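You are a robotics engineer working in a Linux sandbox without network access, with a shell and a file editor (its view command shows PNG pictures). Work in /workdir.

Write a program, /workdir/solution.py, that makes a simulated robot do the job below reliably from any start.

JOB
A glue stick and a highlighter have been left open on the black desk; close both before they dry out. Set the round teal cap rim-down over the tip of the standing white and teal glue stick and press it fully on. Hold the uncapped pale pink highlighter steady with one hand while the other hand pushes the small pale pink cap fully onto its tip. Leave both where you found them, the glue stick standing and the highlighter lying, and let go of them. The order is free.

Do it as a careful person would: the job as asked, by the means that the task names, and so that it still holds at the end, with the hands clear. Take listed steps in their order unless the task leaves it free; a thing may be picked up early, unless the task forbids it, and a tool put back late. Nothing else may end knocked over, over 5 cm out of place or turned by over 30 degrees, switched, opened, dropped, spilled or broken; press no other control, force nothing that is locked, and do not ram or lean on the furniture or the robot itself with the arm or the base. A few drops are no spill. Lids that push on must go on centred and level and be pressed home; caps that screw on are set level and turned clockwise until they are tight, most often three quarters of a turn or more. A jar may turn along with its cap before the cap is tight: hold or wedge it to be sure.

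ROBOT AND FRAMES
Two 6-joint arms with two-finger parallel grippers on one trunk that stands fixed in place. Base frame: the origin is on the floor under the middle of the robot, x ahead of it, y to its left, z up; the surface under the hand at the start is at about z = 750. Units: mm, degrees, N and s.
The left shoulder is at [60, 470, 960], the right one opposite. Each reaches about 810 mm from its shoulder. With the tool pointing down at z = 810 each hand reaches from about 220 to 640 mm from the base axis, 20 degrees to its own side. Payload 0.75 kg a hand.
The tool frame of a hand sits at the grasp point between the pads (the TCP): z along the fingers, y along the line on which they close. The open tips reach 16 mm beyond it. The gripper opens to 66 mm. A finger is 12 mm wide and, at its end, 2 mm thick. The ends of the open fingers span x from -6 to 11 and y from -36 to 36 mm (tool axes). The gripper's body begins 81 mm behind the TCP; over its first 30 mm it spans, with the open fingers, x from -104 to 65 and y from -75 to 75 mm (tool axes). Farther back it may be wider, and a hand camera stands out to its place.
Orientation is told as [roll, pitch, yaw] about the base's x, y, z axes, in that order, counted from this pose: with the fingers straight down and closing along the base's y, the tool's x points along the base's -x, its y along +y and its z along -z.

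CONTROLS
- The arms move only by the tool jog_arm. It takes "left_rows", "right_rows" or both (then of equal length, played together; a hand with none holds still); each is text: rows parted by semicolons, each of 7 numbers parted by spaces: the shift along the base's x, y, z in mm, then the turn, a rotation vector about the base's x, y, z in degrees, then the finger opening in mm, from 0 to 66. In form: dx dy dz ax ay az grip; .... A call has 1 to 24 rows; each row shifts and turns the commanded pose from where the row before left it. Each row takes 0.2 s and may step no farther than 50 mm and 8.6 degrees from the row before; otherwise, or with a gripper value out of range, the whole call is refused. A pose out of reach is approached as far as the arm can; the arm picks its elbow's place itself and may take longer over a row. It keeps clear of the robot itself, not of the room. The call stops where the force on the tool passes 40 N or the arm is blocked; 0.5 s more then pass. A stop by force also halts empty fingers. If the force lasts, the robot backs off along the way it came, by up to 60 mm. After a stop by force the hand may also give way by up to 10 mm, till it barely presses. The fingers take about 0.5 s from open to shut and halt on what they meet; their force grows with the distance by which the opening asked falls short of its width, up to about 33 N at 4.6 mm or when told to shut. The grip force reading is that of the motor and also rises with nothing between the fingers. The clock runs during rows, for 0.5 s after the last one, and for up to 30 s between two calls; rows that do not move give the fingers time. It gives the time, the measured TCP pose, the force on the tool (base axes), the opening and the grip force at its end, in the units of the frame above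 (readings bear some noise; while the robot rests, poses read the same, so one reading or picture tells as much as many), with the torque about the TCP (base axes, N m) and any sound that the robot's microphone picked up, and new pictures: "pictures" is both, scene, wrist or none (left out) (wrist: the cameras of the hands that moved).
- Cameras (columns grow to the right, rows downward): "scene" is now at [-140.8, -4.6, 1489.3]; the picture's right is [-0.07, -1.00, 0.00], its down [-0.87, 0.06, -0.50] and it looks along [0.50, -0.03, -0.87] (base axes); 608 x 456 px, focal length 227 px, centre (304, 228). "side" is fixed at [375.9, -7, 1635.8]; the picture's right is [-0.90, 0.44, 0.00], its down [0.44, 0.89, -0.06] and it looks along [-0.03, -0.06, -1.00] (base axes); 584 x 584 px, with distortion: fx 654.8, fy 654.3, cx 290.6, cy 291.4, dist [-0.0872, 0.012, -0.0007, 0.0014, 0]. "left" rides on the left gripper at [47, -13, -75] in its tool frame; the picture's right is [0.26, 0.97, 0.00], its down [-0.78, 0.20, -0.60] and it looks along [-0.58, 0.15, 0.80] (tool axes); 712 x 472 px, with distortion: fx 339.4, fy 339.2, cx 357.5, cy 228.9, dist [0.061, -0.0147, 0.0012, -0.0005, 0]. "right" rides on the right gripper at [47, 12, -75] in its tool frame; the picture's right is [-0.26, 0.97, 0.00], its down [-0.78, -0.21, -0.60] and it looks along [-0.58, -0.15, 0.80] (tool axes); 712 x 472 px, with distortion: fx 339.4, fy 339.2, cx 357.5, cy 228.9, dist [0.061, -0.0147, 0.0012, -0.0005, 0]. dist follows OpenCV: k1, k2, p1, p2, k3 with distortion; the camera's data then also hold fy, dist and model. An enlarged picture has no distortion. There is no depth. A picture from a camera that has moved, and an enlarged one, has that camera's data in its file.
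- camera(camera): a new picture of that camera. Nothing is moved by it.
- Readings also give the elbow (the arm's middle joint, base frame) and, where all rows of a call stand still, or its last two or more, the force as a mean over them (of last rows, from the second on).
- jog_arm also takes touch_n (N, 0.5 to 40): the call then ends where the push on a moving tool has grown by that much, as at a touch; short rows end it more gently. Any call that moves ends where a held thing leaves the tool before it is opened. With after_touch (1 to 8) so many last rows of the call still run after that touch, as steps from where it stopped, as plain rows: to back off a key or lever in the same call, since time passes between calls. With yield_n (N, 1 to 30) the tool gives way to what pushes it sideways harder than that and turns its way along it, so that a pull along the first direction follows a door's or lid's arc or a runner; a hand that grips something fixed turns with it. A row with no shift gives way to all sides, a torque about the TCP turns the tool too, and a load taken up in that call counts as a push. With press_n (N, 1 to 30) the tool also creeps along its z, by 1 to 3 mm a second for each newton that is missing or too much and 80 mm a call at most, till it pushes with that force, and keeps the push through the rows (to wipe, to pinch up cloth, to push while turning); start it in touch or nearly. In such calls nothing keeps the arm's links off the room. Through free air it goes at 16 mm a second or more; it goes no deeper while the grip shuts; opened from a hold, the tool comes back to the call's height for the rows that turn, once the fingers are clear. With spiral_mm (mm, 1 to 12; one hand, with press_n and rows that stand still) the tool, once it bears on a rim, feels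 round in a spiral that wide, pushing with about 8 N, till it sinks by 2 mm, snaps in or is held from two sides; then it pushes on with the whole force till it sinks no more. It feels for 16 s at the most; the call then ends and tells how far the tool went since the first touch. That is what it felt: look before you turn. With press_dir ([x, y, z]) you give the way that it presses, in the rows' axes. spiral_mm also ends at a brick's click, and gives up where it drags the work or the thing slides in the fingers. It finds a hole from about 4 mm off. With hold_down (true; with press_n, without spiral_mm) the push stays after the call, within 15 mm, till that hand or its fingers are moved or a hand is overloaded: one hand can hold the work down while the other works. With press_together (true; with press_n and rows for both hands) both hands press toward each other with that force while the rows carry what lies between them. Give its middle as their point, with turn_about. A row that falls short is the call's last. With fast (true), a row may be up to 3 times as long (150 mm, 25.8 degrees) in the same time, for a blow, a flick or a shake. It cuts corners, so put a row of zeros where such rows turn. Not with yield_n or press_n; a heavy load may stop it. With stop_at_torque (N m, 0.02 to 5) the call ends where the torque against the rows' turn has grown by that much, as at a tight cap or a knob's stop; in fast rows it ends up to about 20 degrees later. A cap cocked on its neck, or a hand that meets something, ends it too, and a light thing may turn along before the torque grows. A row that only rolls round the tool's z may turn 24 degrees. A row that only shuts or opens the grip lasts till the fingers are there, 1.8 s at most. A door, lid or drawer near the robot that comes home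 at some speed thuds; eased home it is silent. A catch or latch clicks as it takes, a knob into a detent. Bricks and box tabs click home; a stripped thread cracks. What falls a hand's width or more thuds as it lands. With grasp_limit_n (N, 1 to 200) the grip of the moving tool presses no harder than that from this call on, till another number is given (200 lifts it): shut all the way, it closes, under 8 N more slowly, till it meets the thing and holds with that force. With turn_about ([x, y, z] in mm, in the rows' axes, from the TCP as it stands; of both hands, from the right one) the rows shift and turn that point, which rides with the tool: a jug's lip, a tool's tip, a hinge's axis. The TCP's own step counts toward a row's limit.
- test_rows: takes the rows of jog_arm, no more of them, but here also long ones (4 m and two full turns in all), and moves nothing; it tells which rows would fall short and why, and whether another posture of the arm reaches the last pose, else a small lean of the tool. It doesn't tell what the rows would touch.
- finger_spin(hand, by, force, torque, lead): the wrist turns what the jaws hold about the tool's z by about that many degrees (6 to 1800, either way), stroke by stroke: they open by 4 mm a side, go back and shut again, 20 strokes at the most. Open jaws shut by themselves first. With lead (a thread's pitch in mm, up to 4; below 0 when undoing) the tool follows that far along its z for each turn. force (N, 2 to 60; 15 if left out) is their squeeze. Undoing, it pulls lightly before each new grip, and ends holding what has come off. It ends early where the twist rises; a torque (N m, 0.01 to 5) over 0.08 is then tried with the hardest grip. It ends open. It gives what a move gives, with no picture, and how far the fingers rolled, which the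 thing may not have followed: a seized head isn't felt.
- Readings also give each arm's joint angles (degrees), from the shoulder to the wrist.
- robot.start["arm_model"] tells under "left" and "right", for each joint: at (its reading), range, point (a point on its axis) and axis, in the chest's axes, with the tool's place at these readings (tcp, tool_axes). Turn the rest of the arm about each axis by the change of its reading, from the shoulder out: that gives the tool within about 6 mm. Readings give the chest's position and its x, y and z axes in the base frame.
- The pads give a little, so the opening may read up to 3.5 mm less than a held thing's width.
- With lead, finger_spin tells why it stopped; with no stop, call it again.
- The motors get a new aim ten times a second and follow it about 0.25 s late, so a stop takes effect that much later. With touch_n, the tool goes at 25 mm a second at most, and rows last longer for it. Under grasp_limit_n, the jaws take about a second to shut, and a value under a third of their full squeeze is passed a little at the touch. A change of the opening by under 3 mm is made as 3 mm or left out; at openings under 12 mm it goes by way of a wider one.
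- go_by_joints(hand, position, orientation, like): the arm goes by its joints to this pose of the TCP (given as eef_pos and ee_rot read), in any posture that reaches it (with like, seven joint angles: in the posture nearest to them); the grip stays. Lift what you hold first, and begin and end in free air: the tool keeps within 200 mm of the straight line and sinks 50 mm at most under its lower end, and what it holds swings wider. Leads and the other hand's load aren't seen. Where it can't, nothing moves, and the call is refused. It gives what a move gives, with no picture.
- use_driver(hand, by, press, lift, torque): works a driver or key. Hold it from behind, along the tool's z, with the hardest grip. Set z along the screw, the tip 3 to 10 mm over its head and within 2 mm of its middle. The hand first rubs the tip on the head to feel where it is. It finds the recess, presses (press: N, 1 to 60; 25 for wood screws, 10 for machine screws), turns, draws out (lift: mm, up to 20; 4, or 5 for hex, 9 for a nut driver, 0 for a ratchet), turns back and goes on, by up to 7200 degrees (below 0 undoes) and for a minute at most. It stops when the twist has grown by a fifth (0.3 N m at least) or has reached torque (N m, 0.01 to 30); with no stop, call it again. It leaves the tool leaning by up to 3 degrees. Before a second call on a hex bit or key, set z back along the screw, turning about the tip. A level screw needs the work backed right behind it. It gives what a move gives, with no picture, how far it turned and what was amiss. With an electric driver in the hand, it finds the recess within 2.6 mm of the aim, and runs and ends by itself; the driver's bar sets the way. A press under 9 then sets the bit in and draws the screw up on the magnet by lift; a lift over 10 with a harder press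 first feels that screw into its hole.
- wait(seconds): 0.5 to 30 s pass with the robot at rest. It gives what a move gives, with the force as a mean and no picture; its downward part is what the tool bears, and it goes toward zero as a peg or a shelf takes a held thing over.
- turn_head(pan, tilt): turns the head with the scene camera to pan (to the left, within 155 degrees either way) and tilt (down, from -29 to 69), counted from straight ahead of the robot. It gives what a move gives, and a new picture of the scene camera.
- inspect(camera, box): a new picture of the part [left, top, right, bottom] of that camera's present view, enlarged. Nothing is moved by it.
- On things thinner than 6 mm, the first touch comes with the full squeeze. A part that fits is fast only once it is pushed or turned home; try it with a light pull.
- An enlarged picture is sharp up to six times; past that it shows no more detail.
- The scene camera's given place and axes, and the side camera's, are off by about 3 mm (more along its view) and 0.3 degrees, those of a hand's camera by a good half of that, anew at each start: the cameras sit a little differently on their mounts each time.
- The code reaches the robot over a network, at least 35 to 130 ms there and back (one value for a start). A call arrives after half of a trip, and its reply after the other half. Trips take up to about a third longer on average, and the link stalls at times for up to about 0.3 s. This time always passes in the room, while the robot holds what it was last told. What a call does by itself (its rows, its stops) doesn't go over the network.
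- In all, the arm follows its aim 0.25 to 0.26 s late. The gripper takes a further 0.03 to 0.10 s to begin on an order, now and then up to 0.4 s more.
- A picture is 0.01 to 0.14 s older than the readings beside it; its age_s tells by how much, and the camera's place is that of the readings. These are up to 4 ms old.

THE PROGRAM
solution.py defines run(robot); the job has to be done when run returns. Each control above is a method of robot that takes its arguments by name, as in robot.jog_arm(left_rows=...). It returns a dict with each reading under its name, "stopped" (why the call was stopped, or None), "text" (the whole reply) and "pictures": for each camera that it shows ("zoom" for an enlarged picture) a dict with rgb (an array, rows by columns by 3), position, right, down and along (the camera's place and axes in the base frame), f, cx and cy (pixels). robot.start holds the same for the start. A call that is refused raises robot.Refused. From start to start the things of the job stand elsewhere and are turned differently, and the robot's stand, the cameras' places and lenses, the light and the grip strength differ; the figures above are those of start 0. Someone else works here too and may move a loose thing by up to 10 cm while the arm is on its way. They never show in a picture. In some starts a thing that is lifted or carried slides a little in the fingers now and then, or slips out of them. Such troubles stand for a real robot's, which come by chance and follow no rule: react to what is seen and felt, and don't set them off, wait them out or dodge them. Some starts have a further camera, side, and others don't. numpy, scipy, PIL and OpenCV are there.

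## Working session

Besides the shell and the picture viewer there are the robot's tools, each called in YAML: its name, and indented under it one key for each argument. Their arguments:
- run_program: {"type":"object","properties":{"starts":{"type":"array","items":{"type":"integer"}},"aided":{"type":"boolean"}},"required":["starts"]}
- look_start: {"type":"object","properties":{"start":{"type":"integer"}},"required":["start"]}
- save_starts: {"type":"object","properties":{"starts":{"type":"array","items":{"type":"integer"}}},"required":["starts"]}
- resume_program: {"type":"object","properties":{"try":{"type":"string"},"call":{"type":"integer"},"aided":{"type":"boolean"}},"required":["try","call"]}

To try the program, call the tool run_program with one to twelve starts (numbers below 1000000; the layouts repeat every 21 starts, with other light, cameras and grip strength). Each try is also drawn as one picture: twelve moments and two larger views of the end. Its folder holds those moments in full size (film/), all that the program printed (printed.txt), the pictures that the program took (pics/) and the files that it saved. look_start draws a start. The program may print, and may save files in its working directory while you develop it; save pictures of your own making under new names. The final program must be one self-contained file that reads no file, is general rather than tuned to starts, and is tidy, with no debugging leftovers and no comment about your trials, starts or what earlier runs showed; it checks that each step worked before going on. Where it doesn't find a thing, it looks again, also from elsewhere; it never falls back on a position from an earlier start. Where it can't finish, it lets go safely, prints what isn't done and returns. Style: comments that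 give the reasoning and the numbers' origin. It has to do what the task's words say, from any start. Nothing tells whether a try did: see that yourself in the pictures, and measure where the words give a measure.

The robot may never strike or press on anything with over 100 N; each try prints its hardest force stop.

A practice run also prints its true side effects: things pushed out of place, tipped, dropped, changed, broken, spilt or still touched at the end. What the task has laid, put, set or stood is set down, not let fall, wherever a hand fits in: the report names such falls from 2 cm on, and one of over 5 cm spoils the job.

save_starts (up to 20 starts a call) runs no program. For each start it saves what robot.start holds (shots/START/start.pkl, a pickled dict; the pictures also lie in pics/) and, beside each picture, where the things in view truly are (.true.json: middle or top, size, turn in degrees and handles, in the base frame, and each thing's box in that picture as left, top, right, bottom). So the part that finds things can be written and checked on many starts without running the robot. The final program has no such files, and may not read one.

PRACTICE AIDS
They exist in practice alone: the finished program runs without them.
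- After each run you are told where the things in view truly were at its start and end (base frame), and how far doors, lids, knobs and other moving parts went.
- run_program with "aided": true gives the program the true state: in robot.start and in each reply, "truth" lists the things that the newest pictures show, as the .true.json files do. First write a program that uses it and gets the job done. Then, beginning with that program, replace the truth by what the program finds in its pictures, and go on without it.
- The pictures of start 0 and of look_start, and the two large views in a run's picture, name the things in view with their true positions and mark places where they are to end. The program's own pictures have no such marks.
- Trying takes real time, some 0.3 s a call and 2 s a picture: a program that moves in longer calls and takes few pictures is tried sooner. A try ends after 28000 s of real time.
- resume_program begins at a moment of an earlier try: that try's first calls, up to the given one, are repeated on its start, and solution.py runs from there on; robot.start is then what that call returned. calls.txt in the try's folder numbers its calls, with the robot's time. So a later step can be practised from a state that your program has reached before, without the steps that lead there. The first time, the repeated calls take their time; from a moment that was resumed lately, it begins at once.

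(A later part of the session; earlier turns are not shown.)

```bash
cd /workdir && cat src/60_moves.py
```

```text
# ---------------------------------------------------------------- taking and setting down

# The first leaves the head's camera a free view of the desk; from the others the hands' see more of it.
PARKING = (300, 330, 1000), (400, 200, 980), (260, 150, 980)
HARD = 9.0      # the cost of an arm with its elbow at 35 degrees, or of a hand with 6 mm of room


class Hands(Desk):
    """The moves that the job is made of."""

    def others(self, *leave_out, arm=None):
        """Points on what a hand must keep clear of: the things, and the hand that is not `arm`."""
        points = [skin(thing.shape, thing.T) for thing in self.things
                  if thing.place is not None and thing not in leave_out]
        points += [Bulk(other.gap).skin(other.T) for other in self.arms.values() if arm not in (None, other)]
        return np.vstack(points + [np.zeros((0, 3))])

    def travel(self, arm, q):
        """Goes to a posture by the joints, no higher than it takes to clear everything."""
        bulk, others = Bulk(arm.gap), self.others(arm.load, arm=arm)
        if arm.load:      # should it slide, it swings between the pads
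            bulk = Bulk(arm.gap, arm.load.shape, *(pose(axes=rot([0, k, 0])) @ arm.load.place for k in (-20, 0, 20)))

        def raised(p):
            above = (arm.solve(nudge(arm.forward(p)[0], mm * UP), p) for mm in range(20, 260, 20))
            return [p] + [higher for higher, miss in above if miss < 0.5 and arm.leeway(higher) > 0]

        starts, ends = raised(arm.q + arm.offset), raised(q)
        for i, j in sorted(itertools.product(range(len(starts)), range(len(ends))), key=np.linalg.norm):
            way = arm.way(starts[i], ends[j], 20)
            if all(bulk.room(arm.forward(p)[0], others, working=False) > SAFE for p in way):
                break
        if i:
            arm.go(arm.forward(starts[i])[0], 15, 15, tries=2)
        arm.swing_to(ends[j])

    def approach(self, arm, q):
        """Travels to where a piece of work begins, and sees that nothing was moved meanwhile."""
        self.travel(arm, q)
        self.watch()

    def bring(self, arm, plan, what):
        """Carries the load to the posture that `plan` gives, and returns the rest of that plan.

        If the load has turned in the fingers on the way, it plans again.
        """
        for _ in range(4):
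            q, *rest = cheapest(plan(), what)
            axis = arm.load.place[:3, 2]
            self.approach(arm, q)
            self.loosen(arm.load, SLIP / 5)
            self.look(arm.hand, [arm.load])
            if angle(axis, arm.load.place[:3, 2]) < 6:
                break
        return rest

    def park(self, arm, place=PARKING[0]):
        """Takes a hand up and aside, with its camera turned toward the middle of the desk."""
        side = np.sign(arm.shoulder[1])
        T = pose(np.multiply(place, [1, side, 1]), leaning(-30 * side, 10))
        if np.linalg.norm(np.r_[between(arm.T, T)]) > 50:
            self.travel(arm, min(arm.postures(T), key=lambda q: strain(arm, q)))

    def stand_by(self, arm):
        """Holds a cap low over bare desk, far from the highlighter. If it slips, it is not lost."""
        cap, work = arm.load, self.home[self.pen][:3, 3] * [1, 1, 0]
        targets = [(extra + max(0, 350 - np.linalg.norm(spot - work)) / 8,
                    resting(cap.shape, tilt, heading(spot - arm.shoulder), spot) @ spin)
                   for extra, spot in self.bare_spots() for tilt in (0, 60, 90) for spin in spins(cap.shape)]
        q, _ = cheapest([best_set_down(arm, cap, cap.place, targets, self.others(cap))], "stand by")
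        self.travel(arm, q)
        arm.go(arm.forward(q)[0], 15, 15, tries=1)

    def sight(self, arm, thing, anew=False):
        """Finds a thing with a hand's camera; `anew` is for the first time after a long way."""
        for attempt in range(4 if anew else 2):
            if attempt > 1:      # what the hand holds may hide it, but not from higher up
                arm.go(nudge(arm.T, 35 * UP), 10, tries=1)
            elif attempt and anew:      # the arm may be farther off than thought
                self.doubt_arm(arm)
            if thing in self.look(arm.hand, [arm.load, thing] if arm.load else [thing]):
                return
        arm.fail(f"the {thing.name} is not where it was")

    def pick(self, arm, thing, G, q, far):
        """Comes in along the fingers' line, looking at every half of the way, and takes hold."""
        arm.grip(thing.opening)
        self.approach(arm, q)
        for back in np.geomspace(far, 28, 3 + (far > 130)):
            arm.go(backed(thing.T @ G, back), 5 if back == far else 1.5)
            self.sight(arm, thing, back == far)
        lowest = arm.sag[0, 2] - 1      # from here on it may be the desk that holds the fingertips up
        for _ in range(2):
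            arm.go(thing.T @ G, 1.2, 6, tries=3, lowest=lowest)
            self.look(arm.hand, [thing])
            if np.linalg.norm(between(arm.T, thing.T @ G)[0]) < 2.5:
                break
        arm.grip(0)
        if not -4.5 < arm.gap - 2 * thing.shape.radius < 1:      # the pads give by up to 3.5 mm
            arm.fail(f"the {arm.hand} hand missed the {thing.name}")
        self.change_frame(thing, arm)
        thing.taken = thing.T, thing.place, arm.offset
        self.loosen(thing, [0.5, 2, 0.7, 2, 1, 2])      # closing fingers centre and square it
        self.look(arm.hand, [thing])

    def lower(self, arm, T):
        """Brings the load to pose T on the desk, whose height shows when the hand stops following."""
        goal = T @ inv(arm.load.place)
        arm.go(nudge(goal, 20 * UP), 2, 15)
        for height in range(15, -30, -5):
            before = arm.T[2, 3]
            arm.follow([nudge(goal, height * UP)])
            # Friction alone holds a hand up to 7 mm over its aim.
            if arm.T[2, 3] > max(goal[2, 3] + height + 8, before - 2):
                break
        arm.follow([nudge(goal, (arm.T[2, 3] - goal[2, 3] - 3) * UP)])

    def let_go(self, arm):
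        """Opens the fingers and draws them back the way they point."""
        thing = arm.load
        self.change_frame(thing, None)
        thing.dropped = False
        arm.grip(thing.opening)
        arm.go(backed(arm.T, 50), mm=10, tries=1)

    def set_down(self, arm, targets):
        """Sets the load down at the best of the (cost, pose) that `targets()` gives."""
        thing = arm.load
        T, = self.bring(arm, lambda: [best_set_down(arm, thing, thing.place, targets(), self.others(thing))],
                        f"set the {thing.name} down")
        there, place, offset = thing.taken
        if np.linalg.norm(np.r_[between(there @ inv(place), T @ inv(thing.place))]) < 60:
            arm.offset = offset      # the arm stands much as it did when it took the thing
        self.lower(arm, T)
        self.let_go(arm)

    def put_back(self, arm):
        """Sets the load down where it belongs, else where it was taken from, else on any bare spot.

        If it has swung too far for that, the hand makes up for half of the swing or none: the desk rights it.
        """
        thing = arm.load
        T, place, _ = thing.taken
        goals = nearby(thing.shape, T)
        if thing in self.caps and thing in self.home:
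            goals = spun(thing.shape, nearby(thing.shape, self.home[thing])) + [(cost + 20, T) for cost, T in goals]
        elif thing is not self.pen:      # a cap may as well stand elsewhere
            goals += spun(thing.shape, [(5 + cost, T) for cost, T in self.places(thing, [0])])
        anywhere = spun(thing.shape, [(50 + cost, T) for cost, T in self.places(thing, [90])])

        def targets():
            shift, turn = between(np.eye(4), inv(place) @ thing.place)
            swung = [(15 * part ** 2, nudge(np.eye(4), part * shift, part * turn)) for part in (0, 0.5, 1)]
            return [(cost + more, T @ by) for cost, T in goals for more, by in swung] + anywhere

        self.set_down(arm, targets)

    def places(self, thing, tilts):
        """(cost, pose) for a thing at rest on the bare desk, with any heading."""
        return [(cost, resting(thing.shape, tilt, k, spot)) for cost, spot in self.bare_spots() for tilt in tilts
                for k in (range(0, 360, 30) if tilt else [0] if thing.shape.is_round else [0, 30, 60])]

    def grips(self, thing):
        """Every (arm, grasp) by which a thing may be moved."""
        return [(arm, grasp(hold, sign * lean)) for arm in self.arms.values() for hold in thing.holds
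                for sign in (1, -1) for lean in range(30, 151, 15)]

    def best_move(self, thing, targets):
        """The best way to move a thing to one of these (cost, pose) targets: cost, and what `move` takes."""
        targets, others = spun(thing.shape, best_few(targets)), self.others(thing)
        best = (np.inf,)
        for cost, *way, arm in best_few([(*best_pick(arm, thing, thing.T, G, others), arm)
                                         for arm, G in self.grips(thing)], 30):
            cost += best_set_down(arm, thing, inv(way[0]), targets, others, best[0] - cost)[0]
            best = min(best, (cost, arm, thing, way, targets), key=lambda plan: plan[0])
        return best

    def move(self, arm, thing, way, targets):
        self.pick(arm, thing, *way)
        self.set_down(arm, lambda: targets)

    def ease(self, thing, cost, grips):
        """Moves a thing whose next step costs much to where one of these (cost, arm, grasp) takes it well."""
        if cost < HARD:
            return False
        if thing in self.caps.values() and thing.T[2, 2] < -0.5:
            targets = self.places(thing, [120])      # no wrist turns a cap over: lay it past its tipping point
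        else:
            others, places = self.others(thing), self.places(thing, [90])
            if thing is not self.pen:      # the others are handier standing
                places = self.places(thing, [0]) + [(extra + 3, T) for extra, T in places]
            targets = [(extra + min(more + best_pick(arm, thing, T, G, others)[0] for more, arm, G in grips), T)
                       for extra, T in best_few(places, 360)]
        better, *move = self.best_move(thing, targets)
        if better + 2 < cost:
            self.move(*move)
        return better + 2 < cost

    def bring_home(self, thing):
        """Moves a thing back to where it was found, in two goes if no one grasp serves both places."""
        home, others = self.home[thing], self.others(thing)
        plan = self.best_move(thing, nearby(thing.shape, home))
        grips = best_few([(best_pick(arm, thing, home, G, others)[0], arm, G) for arm, G in self.grips(thing)], 4)
        if not (grips and self.ease(thing, plan[0], grips)):
            self.move(*cheapest([plan], f"bring the {thing.name} back"))
```

```bash
cd /workdir && cat src/65_mate.py
```

```text
# ---------------------------------------------------------------- putting a cap on

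class Mating:
    """A hand that has a cap near its base. Heights are those of the cap's rim over its seat."""

    def __init__(self, world, arm, base, seat):
        self.world, self.arm, self.cap, self.base, self.seat = world, arm, arm.load, base, seat
        self.tip, self.axis = base.shape.z1 - base.seat, base.T[:3, 2]

    @property
    def rim(self):
        return apply(inv(self.base.T), self.cap.T[:3, 3]) - self.seat[:3, 3]

    def aim(self, height, back=0.0):
        return over(self.base.T, self.seat, self.cap.place, height, back)

    def beside(self, back):
        """How far the rim is beside the line that it is to come down."""
        return np.linalg.norm((self.aim(self.rim[2], back) @ self.cap.place - self.cap.T)[:2, 3])

    def look(self, *more_cameras):
        """Looks where the rim is from its seat. A touch may have moved the base a little."""
        cap, base = self.cap, self.base
        top = apply(base.T @ self.seat, box((-9, 9), (-9, 9), (-25, self.tip)))
        near = np.vstack([apply(cap.T, cap.shape.bounds), top])
        self.world.loosen(base, [0.2, 0.2, 0.1, 0.15, 0.15, 0.1])
        if base not in self.world.look(self.arm.hand, [cap, base], near):
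            self.world.sight(self.arm, base)
        for camera in more_cameras:
            self.world.look(camera, [cap, base], near)
        return self.rim

    def cocked(self):
        """Whether the cap has caught and levers its base or itself over. The stick topples at 17 degrees."""
        if self.rim[2] > self.tip + 2:      # they do not touch
            self.axis = self.base.T[:3, 2]
            return False
        return angle(self.axis, self.base.T[:3, 2]) > 4 or angle(self.axis, self.cap.T[:3, 2]) > 7

    def at_tip(self, height):
        """Whether a rim at this height may be resting on the tip's edge, which is bevelled."""
        return -2.5 < height - self.tip < 0.5

    def descend(self, back):
        """Lowers the cap 4 mm at a time for as long as it goes freely."""
        arm, base = self.arm, self.base
        sag, axis, heights = arm.sag, base.T[:3, 2], [np.inf, np.inf, np.inf, self.rim[2]]
        # Friction alone may hold the arm for two steps.
        while heights[-1] > 3 and heights[-4] - heights[-1] > 2 and not (arm.heard_snap or self.cocked()):
            pushing = self.at_tip(heights[-1])      # then the soft arm gives way forward, by some 1.5 mm
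            arm.go(self.aim(max(heights[-1] - 4, 0), back * (heights[-1] > self.tip - 4) + 1.5 * pushing), tries=1)
            height = self.look()[2]
            # On the tip, a cap that is near the middle gets one more push. More would turn it in the fingers.
            caught = self.at_tip(height) and (pushing or self.beside(back) > 1.8)
            if caught or angle(axis, base.T[:3, 2]) > 1.5 + max(heights[-1] - height, 0) / 2:
                break
            heights.append(height)
        arm.sag = sag      # what held the hand back meanwhile was no sag

    def line_up(self, height, back):
        """Brings the rim to within a millimetre of its line, which is as near as these arms go."""
        for _ in range(4):
            self.arm.go(self.aim(height, back), 0.7, 8, tries=2)
            self.look(*[self.base.holder.hand] if self.base.holder else [])
            if self.cocked() or self.beside(back) < 1:
                return
        if self.beside(back) > 4.5:
            self.arm.fail(f"the {self.arm.hand} hand cannot line the {self.cap.name} up")

    def feel_on(self):
        """Lowers the cap in small steps to its seat. Where it catches, it is lifted and aimed anew."""
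        arm, base = self.arm, self.base
        for mm in (FAR_LOOK, 18):
            self.world.loosen(self.cap, SLIP / 5)
            arm.go(vantage(arm, base.T, self.seat, self.cap.place, self.tip, mm), 3, 15)
            self.world.sight(arm, base, mm == FAR_LOOK)
        height, arm.heard_snap = self.tip + 9, False
        for peck in range(30):
            # The arms' scatter is wider than the fit, so only about one go in four gets in. And along the
            # line of sight the pictures may be 1.5 mm off: try ever farther to and fro along it.
            back = 0.3 + 0.45 * np.sqrt(peck) * np.sin(2.4 * peck)
            self.line_up(height, back)
            self.descend(back)
            caught = self.rim[2]
            if caught <= 6 or arm.heard_snap:      # the snap begins to resist up to 5 mm over the seat
                return True
            if self.cocked():      # to follow the base now would push it over: draw the cap right off
                arm.follow(line(arm.T, nudge(arm.T, (self.tip + 14 - caught) * self.axis), 6))
                self.world.loosen(base, [2, 2, 1, 4, 4, 1])
                self.world.loosen(self.cap, SLIP / 2)
                self.look()
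                height = self.tip + 9
            else:
                height = self.tip + 7 if caught > self.tip - 4 else caught + 4
                arm.follow([nudge(arm.T, (height + 1 - caught) * base.T[:3, 2])])
        return False

    def push(self, T, newtons):
        """Pushes for a second, and eases off to 3 N in the same call: a snap between two calls goes unheard."""
        self.arm.follow([T] * 6, np.outer([newtons] * 5 + [3], -self.base.T[:3, 2]))

    def press(self):
        """Presses ever harder till the cap snaps. From about 18 N on it slides in a weak grip."""
        for newtons in (5, 9, 13, 17, 21):
            if not self.arm.heard_snap:
                if self.look()[2] < -6:
                    raise Trouble(f"the {self.cap.name} is beside its seat")
                self.push(self.aim(0), newtons)
        self.arm.follow([nudge(self.arm.T, -3 * UP)])      # no strain sideways, and the base stays on the desk

    def press_top(self):
        """With the cap let go, presses on its top with shut fingertips, aiming anew for each press."""
        arm, base, R = self.arm, self.base, self.arm.T[:3, :3]
        tip = min(fingers(0)[0] * [1, 0, 1] @ R.T, key=lambda corner: corner[2])

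        def aim(height):
            return pose(apply(base.T, UP * (base.shape.z1 + height)) - tip, R)

        self.world.sight(arm, base)
        arm.grip(0)
        for newtons in (5, 11, 17):      # these read some 8 N higher, and such caps take 25 N at the most
            if not arm.heard_snap:
                for height in (18, 10, 6):
                    arm.go(aim(height), 1, 10)
                    self.world.look(arm.hand, [base])
                self.push(aim(0), newtons)
        arm.go(aim(25), mm=10, tries=2)
        arm.grip(self.cap.opening)
```

```bash
cd /workdir && cat src/70_job.py
```

```text
# ---------------------------------------------------------------- the job

# Degrees between the fingers and a thing's axis. Under 25 the arms fall short of a standing cap;
# over 60 the hand's camera sees too little of what is under the cap.
CAP_LEANS = (25, 33, 41, 50, 60)
PEN_LEANS = (90, 82, 98)
TRIES = 12


class Job(Hands):
    def __init__(self, robot):
        super().__init__(robot)
        self.closed = set()

    def need(self, *things):
        for thing in things:
            if thing.place is None:
                raise Trouble(f"the {thing.name} is nowhere to be seen")

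    def cap_on(self, arm, base, seats=None):
        """Brings the cap in this hand over its base, feels it on and presses it home."""
        cap = arm.load
        others = self.others(cap, base, arm=arm)
        seat, = self.bring(arm, lambda: [best_mate(arm, cap, cap.place, base, base.T, others, seats)],
                           f"bring the {cap.name} to the {base.name}")
        mating = Mating(self, arm, base, seat)
        if not mating.feel_on():
            if cap.fallen:      # the likeliest reason: this is its closed end
                cap.place = cap.turned_over(cap.place)
                cap.taken = *map(cap.turned_over, cap.taken[:2]), cap.taken[2]
            arm.fail(f"the {cap.name} does not go onto the {base.name}")
        mating.press()
        self.closed.add(base)
        base.shape = CLOSED_STICK if base is self.stick else CLOSED_PEN
        self.let_go(arm)
        cap.place = None
        try:
            if not arm.heard_snap:      # it takes more force than the grip holds, or it went home unheard
                mating.press_top()
        finally:
            if not arm.heard_snap:
                print(f"Perhaps not done: the {cap.name} was pressed onto the {base.name}, but no snap was heard.")

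    def take(self, thing, grips):
        """Plans the best of these (onward cost, arm, grasp), or returns None, having first made that easier."""
        grips, others = best_few(grips, 8), self.others(thing)
        grips = [(more - grips[0][0], arm, G) for more, arm, G in grips]
        plans = [(more + cost, arm, thing, *way) for more, arm, G in grips
                 for cost, *way in [best_pick(arm, thing, thing.T, G, others)]]
        if not (plans and self.ease(thing, min(plan[0] for plan in plans), grips)):
            return cheapest(plans, f"take the {thing.name}")

    def close_glue(self):
        cap, stick = self.teal_cap, self.stick
        self.need(cap, stick)
        if stick.T[2, 2] < 0.9:
            raise Trouble("the glue stick has to stand first")
        grasps, others = [grasp(cap.holds[0], lean) for lean in CAP_LEANS], self.others(cap, stick)
        pick = self.take(cap, [(best_mate(arm, cap, inv(G), stick, stick.T, others)[0], arm, G)
                               for arm in self.arms.values() for G in grasps])
        if pick:
            self.pick(*pick)
            self.cap_on(cap.holder, stick)

    def stand_plans(self, holder, capper, pen_place, cap_place):
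        """Ways to hold the highlighter upright on the desk, with the cap coming at it from the side."""
        pen, cap = self.pen, self.pink_cap
        others, bulk = self.others(pen, cap, arm=holder), Bulk(12, pen.shape, pen_place)
        facing = heading(inv(pen_place)[:3, 2])      # the fingers' direction in the highlighter's frame
        stands = []
        for (extra, spot), turn in itertools.product(self.bare_spots(), (0, -20, 20)):
            T = resting(pen.shape, 0, heading(spot - holder.shoulder) + turn - facing, spot)
            goal = T @ inv(pen_place)
            cost, q = rate(holder, nudge(goal, 40 * UP), goal, bulk, others)
            # At the stand the hand is not guided by sight, so it wants the full room.
            stands.append((cost + extra + (max(0, SAFE + 15 - bulk.room(goal, others)) / 10) ** 2, q, T))
        across = [spin for spin in spins(cap.shape)
                  if abs(np.cos(np.radians(heading((spin @ inv(cap_place))[:3, 2]) - facing))) < 0.7]
        others, hand = self.others(pen, cap), Bulk(12).skin(inv(pen_place))
        return [(cost + best_mate(capper, cap, cap_place, pen, T, np.vstack([others, apply(T, hand)]), across)[0],
                 q, T, across) for cost, q, T in best_few(stands, 25)]

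    def close_highlighter(self):
        cap, pen = self.pink_cap, self.pen
        self.need(cap, pen)
        # The highlighter, taken from above, is the harder to reach: its place settles which hand does what.
        grasps, others = [grasp(pen.holds[0], lean) for lean in PEN_LEANS], self.others(pen, cap)
        holder, = cheapest([(best_pick(arm, pen, self.home[pen], G, others)[0], arm)
                            for arm in self.arms.values() for G in grasps], "take the highlighter")
        capper, = set(self.arms.values()) - {holder}
        picks = [best_pick(holder, pen, pen.T, G, others) for G in grasps]
        if self.ease(pen, min(pick[0] for pick in picks), [(0, holder, grasps[0])]):
            return
        way = cheapest(picks, "take the highlighter")
        grasps = [grasp(cap.holds[0], lean) for lean in CAP_LEANS]
        pick = self.take(cap, [(plan[0], capper, G) for G in grasps
                               for plan in best_few(self.stand_plans(holder, capper, inv(way[0]), inv(G)), 1)])
        if not pick:
            return
        self.pick(*pick)
        self.stand_by(capper)
        self.pick(holder, pen, *way)
        T, across = self.bring(holder, lambda: self.stand_plans(holder, capper, pen.place, cap.place),
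                               "stand the highlighter up")
        self.look("scene", [pen])
        self.lower(holder, T)
        self.cap_on(capper, pen, across)
        self.park(capper)
        self.put_back(holder)

    def astray(self, thing):
        """Whether a thing has fallen, or is not well within 5 cm and 30 degrees of where it was found."""
        if thing.place is None or thing not in self.home:
            return False
        home = self.home[thing]
        return (thing.dropped or np.linalg.norm(apply(thing.T - home, thing.shape.middle)) > 32
                or angle(thing.T[:3, 2], home[:3, 2]) > 20)

    def loose(self):
        """The things that ought to be on the desk."""
        return [thing for thing in self.things if not thing.holder and thing not in map(self.caps.get, self.closed)]

    def recover(self):
        """Lets go safely: the hands put back what they hold, the highlighter first, and stand aside."""
        for attempt in range(4):
            try:
                for arm in self.arms.values():
                    if not arm.load and arm.opening == 0:
                        arm.grip(45)
                    if not arm.load:
                        self.park(arm)
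                    elif self.pen.holder not in (None, arm):
                        (self.stand_by if attempt < 2 else self.park)(arm)
                for arm in sorted(self.arms.values(), key=lambda arm: arm.load is not self.pen):
                    if arm.load:      # what has fallen may lie where this is to go
                        self.survey([thing for thing in self.loose() if thing.place is None])
                        self.put_back(arm)
                        self.park(arm)
                return True
            except Trouble as trouble:
                print(f"While letting go: {trouble}.")
        for arm in self.arms.values():      # the last resort: straight down, as it hangs
            with contextlib.suppress(Trouble):
                if arm.load:
                    T = arm.load.T
                    self.lower(arm, nudge(T, UP * (DESK - apply(T, arm.load.shape.bounds)[:, 2].min())))
                    self.let_go(arm)
        return not any(arm.load for arm in self.arms.values())

    def faults(self):
        """What is still to do, each with the step that does it."""
        stick, pen = self.stick, self.pen
        checks = [(self.astray(stick), "the glue stick does not stand in its place", lambda: self.bring_home(stick)),
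                  (stick not in self.closed, "the glue stick is not closed", self.close_glue),
                  (pen not in self.closed, "the highlighter is not closed", self.close_highlighter),
                  (self.astray(pen), "the highlighter does not lie in its place", lambda: self.bring_home(pen))]
        checks += [(thing.place is None, f"the closed {thing.name} is not to be seen", lambda: None)
                   for thing in self.closed]
        return {fault: step for holds, fault, step in checks if holds}

    def look_round(self):
        """Surveys the desk with the hands aside, and from other places too while something is missing."""
        things, self.overview = self.loose(), None
        for place in PARKING:
            for arm in self.arms.values():
                self.park(arm, place)
            self.survey(things)
            things = [thing for thing in things if thing.place is None]
            if not things:
                break
        for arm in self.arms.values():
            self.park(arm)

    def work(self):
        """Looks at the desk, does the first step that is open, and looks again."""
        tried = []
        for _ in range(4 * TRIES):
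            try:
                self.look_round()
                # A step that keeps failing gives way to the next, which may clear its path.
                fault = min(self.faults(), key=lambda fault: tried.count(fault) // 4, default=None)
                if fault is None or tried.count(fault) >= TRIES:
                    break
                tried.append(fault)
                self.faults()[fault]()
            except Trouble as trouble:
                print(f"Beginning anew: {trouble}.")
                if not self.recover():
                    break
        for fault in self.faults():
            print(f"Not done: {fault}.")


def run(robot):
    Job(robot).work()
```

```bash
cd /workdir && cat src/10_geom.py src/30_arm.py
```

```text
"""Closes a glue stick and a highlighter that lie open on a black desk.

The arms' readings are some millimetres and degrees off, while the caps fit to within a millimetre.
So the hands are guided by sight: each thing's known shape is fitted to enlarged pictures, and one
Kalman filter keeps track of both the things' poses and the errors of the arms' joints.

The glue stick is capped where it stands. The highlighter is held upright on the desk by one hand,
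so that the desk bears the push, is capped by the other, and is laid back. A cap is felt on in small
steps and pressed till it is heard to snap. After each step, and after any trouble, the desk is
surveyed anew, and what is still amiss is done next.
"""

import contextlib
import itertools
import re

import cv2
import numpy as np
from scipy.ndimage import map_coordinates
from scipy.spatial import ConvexHull
from scipy.spatial.transform import Rotation

UP = np.array([0.0, 0.0, 1.0])
TOOL_DOWN = np.diag([-1.0, 1.0, -1.0])   # the tool's axes at roll, pitch, yaw = 0


# ---------------------------------------------------------------- poses (4 x 4, mm, degrees)

def rot(vector):
    return Rotation.from_rotvec(vector, degrees=True).as_matrix()


def rotvec(matrix):
    return Rotation.from_matrix(matrix).as_rotvec(degrees=True)


def pose(position=(0, 0, 0), axes=np.eye(3)):
    T = np.eye(4)
    T[:3, :3], T[:3, 3] = axes, position
    return T


def inv(T):
    return pose(-T[:3, :3].T @ T[:3, 3], T[:3, :3].T)


def apply(T, points):
    return np.asarray(points, float) @ T[:3, :3].T + T[:3, 3]


def nudge(T, shift=(0, 0, 0), turn=(0, 0, 0), about=None):
    """T turned about a point (its own origin by default) and shifted, in the outer axes."""
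    about = T[:3, 3] if about is None else about
    R = rot(turn)
    return pose(R @ (T[:3, 3] - about) + about + shift, R @ T[:3, :3])


def between(A, B):
    """The shift and the turn that take pose A to pose B."""
    return B[:3, 3] - A[:3, 3], rotvec(B[:3, :3] @ A[:3, :3].T)


def unit(v):
    return np.asarray(v, float) / np.linalg.norm(v)


def swing(a, b):
    """The least turn that takes direction a to direction b."""
    axis = np.cross(a, b)
    size = np.linalg.norm(axis)
    return axis / max(size, 1e-9) * np.degrees(np.arctan2(size, np.dot(a, b)))


def angle(a, b):
    return np.degrees(np.arctan2(np.linalg.norm(np.cross(a, b)), np.dot(a, b)))


def heading(v):
    return np.degrees(np.arctan2(v[1], v[0]))


def leaning(azimuth, tilt):
    """Tool axes with the fingers leaning from straight down toward an azimuth, closing level."""
    return rot([0, 0, azimuth]) @ rot([0, -tilt, 0]) @ TOOL_DOWN


# ---------------------------------------------------------------- one arm

JOINTS = [0, 1, 3, 4, 5, 6]      # the readings list a seventh joint that these arms lack
ELBOW, WRIST_BEND = 2, 4
# How far each joint may truly stand from its reading, in degrees; the wrist is the loosest.
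OFFSET_SPREAD = np.array([2.0, 1.5, 1.5, 4.0, 3.0, 4.0])
# Degrees by which a joint's aim must lead it before friction lets it follow (measured; taken a
# little short, so that a move falls short rather than overshoots).
PLAY = np.array([0.18, 1.1, 0.22, 0.12, 0.2, 0.08])
MOST_SAG = 22.0, 4.0      # mm and degrees: twice what a free hand comes to rest from its aim
STIFFNESS = np.array([3.3, 3.3, 3.3, 0.9, 0.9, 0.6])      # N m a degree, from pressing on the desk
# The hand behind its fingers, measured in pictures of it: rail, two camera mounts and wrist.
HAND = [box((-24, 24), (-75, 75), (-112, -74)), box((20, 68), (-28, 28), (-112, -66)),
        box((-108, -20), (-25, 25), (-142, -90)), box((-35, 35), (-35, 35), (-235, -112))]


class Trouble(Exception):
    """Something is not as planned: the hands let go safely, and the step begins anew."""


def line(A, B, mm=30.0, degrees=6.0):
    """Poses after A along the straight way to B, at most so far apart."""
    shift, turn = between(A, B)
    n = int(max(1, np.ceil(np.linalg.norm(shift) / mm), np.ceil(np.linalg.norm(turn) / degrees)))
    return [nudge(A, shift * k / n, turn * k / n) for k in range(1, n + 1)]


def fingers(gap):
    """The corners of the two toed-in fingers in the tool's frame, measured in its pictures."""
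    y = gap / 2
    one = np.vstack([box((-1, 7), (y, y + 2), (16,)), box((-6, 12), (y + 0.6, y + 6), (0,)),
                     box((-24, 30), (y + 6, y + 30), (-60,))])
    return [one, one * [1, -1, 1]]


class Arm:
    """An arm's kinematics and moves. Its joints truly stand `offset` from what the motors read."""

    def __init__(self, robot, hand):
        self.robot, self.hand = robot, hand
        model, chest = robot.start["arm_model"][hand], np.array(robot.start["chest position"])
        self.rest, self.range, self.points, self.axes = (
            np.array(model[key], float)[JOINTS] for key in ("at", "range", "point", "axis"))
        self.points += chest
        self.shoulder = self.points[1]
        self.axes /= np.linalg.norm(self.axes, axis=1)[:, None]
        self.rest_pose = pose(model["tcp"] + chest, Rotation.from_matrix(np.transpose(model["tool_axes"])).as_matrix())
        self.offset, self.play = np.zeros(6), np.zeros(6)
        self.load, self.heard_snap = None, False
        self.failed_at = []      # postures to shun: what failed there may well fail there again
        self.read(robot.start)
        self.aim, self.opening = self.reading, 66.0
        self.sag = np.zeros((2, 3))      # the shift and turn from where the tool rests to its aim, play apart
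        self.lens = robot.start["pictures"][hand]
        self.mount = inv(self.reading) @ camera_pose(self.lens)

    def forward(self, q):
        """The tool's pose, and its shift and turn for each degree of each joint."""
        T, axes, points = np.eye(4), [], []
        for R, axis, point in zip(rot(self.axes * (q - self.rest)[:, None]), self.axes, self.points):
            axes.append(T[:3, :3] @ axis)
            points.append(apply(T, point))
            T = T @ pose(point - R @ point, R)
        T = T @ self.rest_pose
        return T, np.c_[np.radians(np.cross(axes, T[:3, 3] - points)), axes].T

    def solve(self, T, q):
        """The joint angles near q that come closest to a pose, and by how much they miss it."""
        weight = np.repeat([1.0, 3.0], 3)
        for _ in range(25):
            at, J = self.forward(q)
            miss, J = np.r_[between(at, T)] * weight, J * weight[:, None]
            step = np.linalg.solve(J.T @ J + 0.01 * np.eye(6), J.T @ miss)
            if abs(step).max() < 1e-3:
                break
            q = q + step * min(1, 25 / abs(step).max())
            q[ELBOW] = max(q[ELBOW], 5)
        return q, np.linalg.norm(miss)

    def leeway(self, q):
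        """By how many degrees a posture is surely within the joints' ranges, and its elbow bent past 30."""
        return min((np.minimum(q - self.range[:, 0], self.range[:, 1] - q) - 3 * OFFSET_SPREAD).min(), q[ELBOW] - 30)

    def postures(self, T):
        """The joint angles that reach a pose, with the wrist bent either way."""
        way = heading(T[:3, 3] - self.shoulder) * self.axes[0, 2]
        q, miss = self.solve(T, np.array([way, 35, 85, 0, 50 if T[2, 2] < -0.5 else -50, 0]))
        flipped = q * [1, 1, 1, 1, -1, 1] + [0, 0, 0, 180, 0, 180]
        return [(p + 180) % 360 - 180 for p in (q, flipped) if miss < 0.5]

    def way(self, a, b, count):
        """Postures from a to b: the tool goes straight, the wrist's joints evenly, so that they cannot whirl."""
        for q, point in zip(np.linspace(a, b, count), np.linspace(*(self.forward(p)[0][:3, 3] for p in (a, b)), count)):
            for _ in range(4):
                T, J = self.forward(q)
                q[:3] += np.clip(np.linalg.solve(J[:3, :3], point - T[:3, 3]), -15, 15)
            yield q

    @property
    def T(self):
        """Where the tool truly is, as far as is known."""
        return self.forward(self.q + self.offset)[0]

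    def read(self, reply):
        def get(name):
            return np.array(reply[f"{self.hand}_{name}"], float)

        axes = Rotation.from_euler("xyz", get("ee_rot"), degrees=True).as_matrix() @ TOOL_DOWN
        self.reading = pose(get("eef_pos"), axes)
        self.q = self.solve(self.reading, get("joint angles")[JOINTS])[0]
        self.gap, self.reply = float(get("finger_gap")), reply

    def check(self, reply):
        """Takes in the reply to a move, which must have run to its end with the load still held."""
        self.read(reply)
        self.heard_snap |= "snap" in str(reply.get("heard"))
        short = max(map(float, re.findall(r"short by ([\d.]+) mm", reply["text"])), default=0)
        stop = reply["stopped"] or (short > 10 and "its aim was out of reach")      # less passes for sag
        if stop:      # that takes the aim back to where the tool is
            self.aim, self.play, self.sag = self.reading, np.zeros(6), np.zeros((2, 3))
        if self.load and self.gap < self.load.shape.radius:
            lost, self.load = self.load, None
            lost.place, lost.holder, lost.dropped = None, None, True
            raise Trouble(f"the {lost.name} slipped out of the {self.hand} hand")
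        if stop:
            self.fail(f"the {self.hand} arm was stopped: {stop}")

    def fail(self, reason):
        self.failed_at.append(self.q)
        raise Trouble(reason)

    def learn_sag(self):
        """Takes how far the tool rests from its aim for sag, but only so far: it may rest on something."""
        sag = np.array(between(self.forward(self.q + self.play)[0], self.aim))
        self.sag = sag / np.maximum(1, np.linalg.norm(sag, axis=1) / MOST_SAG)[:, None]

    def jog(self, aims):
        """Plays rows through these aims."""
        aims = [T for A, B in zip([self.aim] + aims, aims) for T in line(A, B, 49, 8.4)]
        for k in range(0, len(aims), 24):
            rows = []
            for aim in aims[k:k + 24]:
                rows.append(" ".join(f"{v:.3f}" for v in np.r_[between(self.aim, aim) + (self.opening,)]))
                self.aim = aim
            self.check(self.robot.jog_arm(**{f"{self.hand}_rows": ";".join(rows)}))

    def follow(self, path, pushes=0):
        """Goes through true poses; each joint's aim leads by its play, and so as to push (N, at each pose)."""
        q, play, aims = self.q, self.play, []
        for T, push in zip(path, np.broadcast_to(pushes, (len(path), 3))):
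            step = self.solve(T, q + self.offset)[0] - self.offset - q
            q, play = q + step, np.clip(play + 6 * step, -PLAY, PLAY)
            lead = np.degrees(push @ self.forward(q)[1][:3]) / 1000 / STIFFNESS
            aims.append(nudge(self.forward(q + play + lead)[0], *self.sag))
        self.jog(aims)
        self.play = np.clip(play + q - self.q, -PLAY, PLAY)

    def go(self, T, within=3.0, mm=30.0, tries=4, lowest=-np.inf):
        """Moves straight, and again till the tool is within so many mm. `lowest` bounds the sag's z."""
        for _ in range(tries):
            self.follow(line(self.T, T, mm))
            shift, turn = between(self.T, T)
            if np.linalg.norm(shift) > MOST_SAG[0] + 5:
                raise Trouble(f"the {self.hand} hand is held up on its way")
            self.learn_sag()
            self.sag[0, 2] = max(self.sag[0, 2], lowest)
            # Height is the coarsest of an arm's moves, and matters least.
            if np.linalg.norm(np.r_[shift * [1, 1, 0.5], turn * 0.5]) < within:
                break

    def swing_to(self, goal):
        """Goes to these true joint angles along `way`, by the joints, some 35 degrees at a time."""
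        start = self.q + self.offset
        for q in np.array(list(self.way(start, goal, 2 + int(abs(goal - start).max() / 35))))[1:] - self.offset:
            aim = nudge(self.forward(q)[0], *self.sag)
            angles = Rotation.from_matrix(aim[:3, :3] @ TOOL_DOWN).as_euler("xyz", degrees=True)
            try:
                reply = self.robot.go_by_joints(hand=self.hand, position=aim[:3, 3].tolist(),
                                                orientation=angles.tolist(), like=np.insert(q, 2, 0).tolist())
            except self.robot.Refused:      # its search is not sure to find this posture: lead it there
                self.follow([self.forward(p + self.offset)[0] for p in np.linspace(self.q, q, 10)[1:]])
            else:
                self.aim, self.play = aim, np.clip(q - self.q, -PLAY, PLAY)
                self.check(reply)
        if abs(self.q + self.offset - goal).max() > 15:
            raise Trouble(f"the {self.hand} arm did not get where it was sent")
        self.learn_sag()

    def grip(self, opening):
        self.opening = opening
        self.jog([self.aim])
```

```bash
cd /workdir && cat src/40_world.py; cat dev_run.py; cat ed.py; cat build.sh
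```

```text
# ---------------------------------------------------------------- where hands and things truly are

DESK = 750.0
PLATE = box((-100, 150), (-600, 600), (870, 890))      # the arms' own base plate, measured in pictures
SLIP = np.array([4, 0.3, 4, 1, 3, 1])      # between the pads a thing can only slide, and turn about y


def carry(arm_to_point):
    """What a shift and turn at one point come to at another point of the same body."""
    A = np.eye(6)
    A[:3, 3:] = np.radians(np.cross(np.eye(3), arm_to_point)).T
    return A


def both(R):
    return np.kron(np.eye(2), R)


class Thing:
    """A shape with its pose in the room, or, while a hand has it, in that hand's frame.

    `holds` are where along its axis it may be gripped, and `seat` where a cap's rim comes to sit on it.
    """

    def __init__(self, name, shape, holds, seat=None):
        self.name, self.shape, self.holds, self.seat = name, shape, holds, seat
        self.opening = 2 * shape.radius + 20
        self.slot, self.place, self.holder, self.taken = None, None, None, None
        self.dropped = False      # it slipped out, and has not been set down since
        self.fallen = False       # a cap that has fallen over, whose two ends may be mistaken

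    @property
    def T(self):
        return self.holder.T @ self.place if self.holder else self.place

    def turned_over(self, T):
        return T @ pose(2 * self.shape.middle, rot([180, 0, 0]))


class World:
    """A Kalman filter on the arms' offsets, the head camera's error and the things' poses."""

    def __init__(self, robot):
        self.robot = robot
        self.arms = {hand: Arm(robot, hand) for hand in ("left", "right")}
        slots = [slice(k, k + 6) for k in range(0, 42, 6)]
        self.slot = dict(zip(("left", "right", "scene"), slots))
        # Caps are held well above their rims; the highlighter, for its cap, just behind its shoulder.
        self.stick = Thing("glue stick", STICK, [45], STICK_SHOULDER)
        self.pen = Thing("highlighter", PEN, [-20, -60, -100], 0)
        self.teal_cap, self.pink_cap = Thing("teal cap", TEAL_CAP, [22]), Thing("pink cap", PINK_CAP, [24])
        self.things = [self.stick, self.pen, self.teal_cap, self.pink_cap]
        for thing, slot in zip(self.things, slots[3:]):
            thing.slot = slot
        self.P = np.diag(np.r_[OFFSET_SPREAD, OFFSET_SPREAD, 3, 3, 3, 0.3, 0.3, 0.3, np.ones(24)] ** 2)
        self.head_error, self.head_lens = np.zeros(6), robot.start["pictures"]["scene"]
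        self.seen_at = {hand: arm.q for hand, arm in self.arms.items()}
        self.caps, self.view = {self.stick: self.teal_cap, self.pen: self.pink_cap}, None

    def put(self, thing, T, spread):
        """Starts anew on a thing's pose in the room."""
        thing.place, thing.holder = T, None
        self.P[thing.slot], self.P[:, thing.slot] = 0, 0
        self.loosen(thing, spread)

    def loosen(self, thing, spread):
        self.P[thing.slot, thing.slot] += np.diag(np.square(spread, dtype=float))

    def doubt_arm(self, arm):
        slot = self.slot[arm.hand]
        self.P[slot, slot] += np.diag(OFFSET_SPREAD ** 2)

    def change_frame(self, thing, holder):
        """Hands a thing over from the room to a hand, or back (holder None)."""
        arm, T = holder or thing.holder, thing.T
        self.drift(arm)
        F = np.eye(42)
        F[thing.slot] = self.thing_rows(thing)
        if holder:
            F[thing.slot] = both(arm.T[:3, :3].T) @ (F[thing.slot] - self.camera_rows(arm.hand, T[:3, 3]))
        self.P = F @ self.P @ F.T
        thing.place, thing.holder = inv(arm.T) @ T if holder else T, holder
        arm.load = thing if holder else None

    def drift(self, arm):
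        """Posture and slack change the offsets a little with every move."""
        moved = abs(arm.q - self.seen_at[arm.hand])
        spread = OFFSET_SPREAD * min(moved.max() / 120, 0.8) + np.minimum(0.3 * moved, 0.08) + 0.02
        slot = self.slot[arm.hand]
        self.P[slot, slot] += np.diag(spread ** 2)
        self.seen_at[arm.hand] = arm.q

    def camera(self, name):
        if name == "scene":
            return nudge(camera_pose(self.head_lens), self.head_error[:3], self.head_error[3:])
        return self.arms[name].T @ self.arms[name].mount

    def camera_rows(self, name, point):
        """How the filter's errors move a point that rides with a camera."""
        rows = np.zeros((6, 42))
        if name == "scene":
            T, J = self.camera(name), np.eye(6)
        else:
            T, J = self.arms[name].forward(self.arms[name].q + self.arms[name].offset)
        rows[:, self.slot[name]] = carry(point - T[:3, 3]) @ J
        return rows

    def thing_rows(self, thing):
        """How the filter's errors move a thing."""
        rows = self.camera_rows(thing.holder.hand, thing.T[:3, 3]) if thing.holder else np.zeros((6, 42))
        rows[:, thing.slot] = both(thing.holder.T[:3, :3]) if thing.holder else np.eye(6)
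        return rows

    def update(self, H, miss, noise, gate):
        """Takes in a measurement, unless it lies more than `gate` standard deviations off."""
        S = H @ self.P @ H.T + noise
        if miss @ np.linalg.solve(S, miss) > gate ** 2:
            return False
        gain = self.P @ H.T @ np.linalg.inv(S)
        self.P -= gain @ S @ gain.T
        self.P = (self.P + self.P.T) / 2
        x = gain @ miss
        self.head_error += x[self.slot["scene"]]
        for hand, arm in self.arms.items():
            arm.offset = arm.offset + x[self.slot[hand]]
        for thing in self.things:
            if thing.place is not None:
                thing.place = nudge(thing.place, *x[thing.slot].reshape(2, 3))
        return True

    def doubt(self, name, thing):
        """How uncertain a thing's middle and its turn are as seen from a camera: mm, degrees."""
        middle = apply(thing.T, thing.shape.middle)
        H = carry(middle - thing.T[:3, 3]) @ self.thing_rows(thing) - self.camera_rows(name, middle)
        S = H @ self.P @ H.T
        across = np.eye(3) - np.outer(thing.T[:3, 2], thing.T[:3, 2]) * thing.shape.is_round
        return np.sqrt([np.linalg.eigvalsh(M)[-1] for M in (S[:3, :3], across @ S[3:, 3:] @ across)])

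    def picture(self, name, points, margin):
        """An enlarged picture of these points of the room, with a margin in mm."""
        lens = self.head_lens if name == "scene" else self.arms[name].lens
        size = np.array(lens["rgb"].shape[1::-1])
        p = apply(inv(self.camera(name)), points)
        depth = np.maximum(p[:, 2:], 30)
        u = np.clip(p[:, :2] / depth, -1.3, 1.3)
        u *= 1 + lens.get("dist", [0])[0] * (u ** 2).sum(1, keepdims=True)
        u, room = u * lens["f"] + [lens["cx"], lens["cy"]], margin / depth * lens["f"]
        low, high = np.clip((u - room).min(0), 0, size), np.clip((u + room).max(0), 0, size)
        half = size * np.clip(((high - low) / size).max(), 1 / 6, 1) / 2     # sharp up to six times
        middle = np.clip((low + high) / 2, half, size - half)
        corners = [int(v) for v in np.r_[middle - half, middle + half]]
        return View(self.robot.inspect(camera=name, box=corners)["pictures"]["zoom"])

    def solids(self, name, thing):
        """What may hide a thing from a camera: the hands, the other things, the base plate."""
        to_camera = inv(self.camera(name))
        bodies = [apply(arm.T, finger) for arm in self.arms.values() for finger in fingers(arm.gap + 1)]
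        bodies += [apply(arm.T, piece) for arm in self.arms.values() if arm.hand != name for piece in HAND]
        bodies += [apply(other.T, corners) for other in self.things if other is not thing and other.place is not None
                   for _, corners in other.shape.parts]
        return [ConvexHull(apply(to_camera, corners)).equations for corners in bodies + [PLATE]]

    def fit(self, name, view, thing):
        """Looks for a thing in a picture, about where it is expected. Returns the fit, and what `take_in` needs."""
        camera = self.camera(name)
        guess = inv(camera) @ thing.T
        H = both(camera[:3, :3].T) @ (self.thing_rows(thing) - self.camera_rows(name, thing.T[:3, 3]))
        return locate(view, thing.shape, guess, H @ self.P @ H.T, self.solids(name, thing)), guess, H

    def fit_at(self, name, view, thing, place):
        """The fit that comes of expecting a thing at another place."""
        was, thing.place = thing.place, place
        fit = self.fit(name, view, thing)[0]
        thing.place = was
        return fit

    def take_in(self, fit, guess, H):
        miss = np.r_[between(guess, fit.C)]
        # Beyond the fit's own scatter: 0.4 % of the distance from the shapes' sizes, and a part
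        # of the miss, since the filter takes turns to be small.
        extra = np.repeat([0.1, 0.3] + 0.04 * np.linalg.norm(miss.reshape(2, 3), axis=1), 3)
        noise = fit.cov + np.diag(extra ** 2)
        noise[:3, :3] += np.outer(fit.C[:3, 3], fit.C[:3, 3]) * 0.004 ** 2
        return self.update(H, miss + fit.rest, noise, gate=6)

    def measure(self, name, view, thing, least):
        """Takes in where a picture shows a thing, if at least this share of its outline is found."""
        fit, *rest = self.fit(name, view, thing)
        if fit.share >= max(least, 0.7 if thing.holder else 0) and self.take_in(fit, *rest):
            return True
        if not thing.holder:
            return False
        # It may have slid in the fingers, a little or a lot. But their shade, too, spoils an outline:
        # another place has to fit clearly better.
        before, bar = self.P.copy(), max(0.6, fit.share + 0.15 if fit.share < 0.7 else 0)
        for spread in (SLIP, SLIP * [1, 1, 1, 1, 5, 1]):
            self.loosen(thing, spread)
            slid = self.fit(name, view, thing)
            if slid[0].share >= bar and self.take_in(*slid):
                return True
        self.P = before
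        return fit.share >= least and self.take_in(fit, *rest)

    def look(self, name, things, points=None, least=0.45):
        """One picture of some things (or of given points on them); returns those that were found."""
        latest = max((arm.reply for arm in self.arms.values()), key=lambda reply: reply["clock"])
        for arm in self.arms.values():
            arm.read(latest)
            self.drift(arm)
        if points is None:
            points = np.vstack([apply(thing.T, thing.shape.bounds) for thing in things])
        self.view = self.picture(name, points, 5 + 2.5 * max(self.doubt(name, thing)[0] for thing in things))
        return [thing for thing in things if self.measure(name, self.view, thing, least)]


# ---- development wrapper
import pickle, time, traceback, functools
np.set_printoptions(precision=1,suppress=True,linewidth=220)
LOG=[]; CUR={}
def dlog(*a):
    R=CUR['R']; LOG.append('#%d '%len(R.log)+' '.join(str(v) for v in a))
class Logged:
    def __init__(s,robot):
        s._r=robot; s.start=robot.start; s.Refused=robot.Refused; s.log=[]; s.truth={t['name']:t for t in robot.start.get('truth',[])}
    def __getattr__(s,name):
        f=getattr(s._r,name)
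        def call(**kw):
            r=f(**kw); r['call']=(name,kw); s.log.append(('',r))
            for t in r.get('truth',[]) or []: s.truth[t['name']]=t
            if r.get('heard') or r.get('stopped'): dlog('!!',r.get('heard'),r.get('stopped'))
            return r
        return call
TN={'glue stick':'glue stick','teal cap':'glue stick cap','highlighter':'highlighter','pink cap':'highlighter cap'}
_locate=locate; _measure=World.measure
def locate(view,shape,guess,spread,solids):
    fit=_locate(view,shape,guess,spread,solids); CUR.setdefault('fit',[]).append((guess,spread,solids,fit)); return fit
_take=World.take_in
def dev_take(self,fit,*a): ok=_take(self,fit,*a); CUR['took']=fit if ok else None; return ok
World.take_in=dev_take
def dev_measure(self,name,view,thing,*a,**k):
    CUR['fit']=[]; CUR['took']=None; d=self.doubt(name,thing); ok=_measure(self,name,view,thing,*a,**k); R=CUR['R']; r=R.log[-1][1]
    n=([i for i,f in enumerate(CUR['fit']) if f[3] is CUR['took']] or [0])[0]; guess,spread,so,fit=CUR['fit'][n]
    r.setdefault('fits',[]).append(dict(thing=thing.name,cam=name,shape=thing.shape.parts,guess=guess,spread=spread,C=fit.C,share=fit.share,solids=so,cov=fit.cov,ok=ok,held=thing.holder and thing.holder.hand))
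    s,t=between(guess,fit.C); tr=[t_ for t_ in r.get('truth') or [] if t_['name']==TN[thing.name]]
    dlog('   ',name[0],'%-11s %s %.2f n%d'%(thing.name,'ok' if ok else 'NO',fit.share,100+n),s,t,'doubt',d,*(('err',apply(thing.T,thing.shape.middle)-tr[0]['centre'],'tilt',tr[0].get('tilt')) if tr else ()))
    return ok
World.measure=dev_measure
def trace(cls,name,after=None):
    f=getattr(cls,name)
    @functools.wraps(f)
    def g(self,*a,**k):
        if not after: dlog('>',name,*[getattr(v,'hand',None) or v.name for v in a if hasattr(v,'hand') or hasattr(v,'name')])
        r=f(self,*a,**k)
        if after: after(self,*a,**k)
        return r
    setattr(cls,name,g)
for n in ('survey','watch','stand_by','pick','travel','lower','let_go','cap_on','close_glue','close_highlighter','recover','put_back','move','bring_home','bring'):
    if hasattr(Job,n): trace(Job,n)
def after_follow(s,path,push=None):
    extra=''
    W=CUR['W']
    for base,cap in W.caps.items():
        if cap.holder is s and base.place is not None:
            p=apply(inv(base.T),cap.T[:3,3])-[0,0,base.seat]
            if np.linalg.norm(p)<45: extra='rim %s'%p
    dlog(' ',s.hand[0],'go',s.T[:3,3],'err',np.r_[between(path[-1],s.T)],'F',np.array(s.reply[s.hand+'_contact_force']),'gap',s.gap,extra,'push %s'%push[0] if push is not None else '')
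trace(Arm,'follow',after_follow)
trace(Arm,'swing_to',lambda s,q: dlog(' ',s.hand[0],'swung',s.T[:3,3],'q',s.q,'off',s.offset,'t',s.reply['clock']))
trace(Arm,'grip',lambda s,o: dlog(' ',s.hand[0],'grip',o,'gap',s.gap,s.reply[s.hand+'_gripper_force']))
_look=World.look
def rimtxt(W,cap,base):
    D=inv(base.T)@cap.T; return 'RIM %s tilt %s'%(np.round(D[:3,3]-[0,0,base.seat],1),np.round(np.degrees(D[:2,2]),1))
def dev_look(W,name,things,points=None,**k):
    r=_look(W,name,things,points,**k)
    if points is not None and len(things)==2 and things[0].holder:
        cap,base=things; dlog('    ',name[0],rimtxt(W,cap,base))
        if SCENE2 and name==cap.holder.hand and base is W.stick:
            keep=W.P.copy(),W.head_error.copy(),[a.offset.copy() for a in W.arms.values()],[t.place for t in W.things]
            _look(W,'scene',things,points,least=0.5); dlog('     s',rimtxt(W,cap,base))
            W.P,W.head_error=keep[:2]
            for a,o in zip(W.arms.values(),keep[2]): a.offset=o
            for t,p in zip(W.things,keep[3]): t.place=p
    return r
World.look=dev_look; SCENE2=False
DROPS=0
_un=shows_hole
def shows_hole(view,shape,C,z):
    v=_un(view,shape,C,z); dlog('   END z',z,'hole',v); CUR['R'].log[-1][1]['end']=(shape.is_round,C,z,v); return v
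trace(Desk,'tell_ends',lambda s,cap,before: cap.fallen and dlog('   ends',cap.name,cap.T[:3,2]))
_swing=Arm.swing_to
def dev_swing(s,goal):
    W=CUR['W']; n=CUR.setdefault('dropped',{}); rng=CUR.setdefault('rng',np.random.default_rng(int(abs(s.rest.sum())*10)))
    if s.load in W.caps.values() and n.get(s.load,0)<DROPS:
        n[s.load]=n.get(s.load,0)+1
        s.go(nudge(s.T,UP*(DESK+rng.uniform(50,90)-s.load.T[2,3]),s.T[:3,1]*rng.choice([-1,1])*rng.uniform(8,15)),15,tries=1)
        dlog('DROP',s.load.name,s.load.T[:3,3]); s.grip(s.gap+10); s.grip(0)
    _swing(s,goal)
Arm.swing_to=dev_swing
_fit_at=World.fit_at
def dev_fit_at(W,name,view,thing,place):
    CUR['fit']=[]; fit=_fit_at(W,name,view,thing,place); guess,spread,so,_=CUR['fit'][0]
    CUR['R'].log[-1][1].setdefault('fits',[]).append(dict(thing=thing.name,cam=name,shape=thing.shape.parts,guess=guess,spread=spread,C=fit.C,share=fit.share,solids=so,cov=fit.cov,ok=None,held=None))
    cap=W.caps.get(thing); dlog('    AT',thing.name,'%.2f'%fit.share,(inv(guess)@fit.C)[:3,3],*(('gap %.1f enc %.1f'%tuple((inv(B)@cap.T)[2,3]-thing.seat for B in (W.camera(name)@fit.C,thing.T)),) if cap and cap.holder else ()))
    return fit
World.fit_at=dev_fit_at
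trace(Mating,'press_top'); trace(Mating,'press')
_print=print
def print(*a): dlog('PRINT',*a); _print('#%d'%len(CUR['R'].log),*a)
def run(robot):
    CUR.clear(); LOG.clear(); R=CUR['R']=Logged(robot); t0=time.time()
    try:
        CUR['W']=Job(R); CUR['W'].work()
    except Exception: print(traceback.format_exc()[-700:])
    finally:
        open('dev.txt','w').write('\n'.join(LOG)+'\n'); pickle.dump((R.start,R.log),open('log.pkl','wb'))
        _print('real %.0fs cpu %.0fs'%(time.time()-t0,time.process_time()))
_cocked=Mating.cocked
def dev_cocked(s):
    v=_cocked(s)
    if v: dlog('COCKED',s.base.name,'%.1f %.1f'%(angle(s.axis,s.base.T[:3,2]),angle(s.axis,s.cap.T[:3,2])),s.rim)
    return v
Mating.cocked=dev_cocked
def sub(f,a,b,n=1):
    s=open(f).read(); assert s.count(a)>=1,(f,a); assert n!=1 or s.count(a)==1,(f,a,s.count(a)); open(f,'w').write(s.replace(a,b))
def block(f,start,end,new):
    s=open(f).read(); i=s.index(start); j=s.index(end,i) if end else len(s); open(f,'w').write(s[:i]+new+s[j:])
#!/bin/bash
# usage: build.sh [extra files]  -> solution.py
cd /workdir; cat src/*.py "$@" > solution.py; python3 -m py_compile solution.py && wc -l solution.py
```

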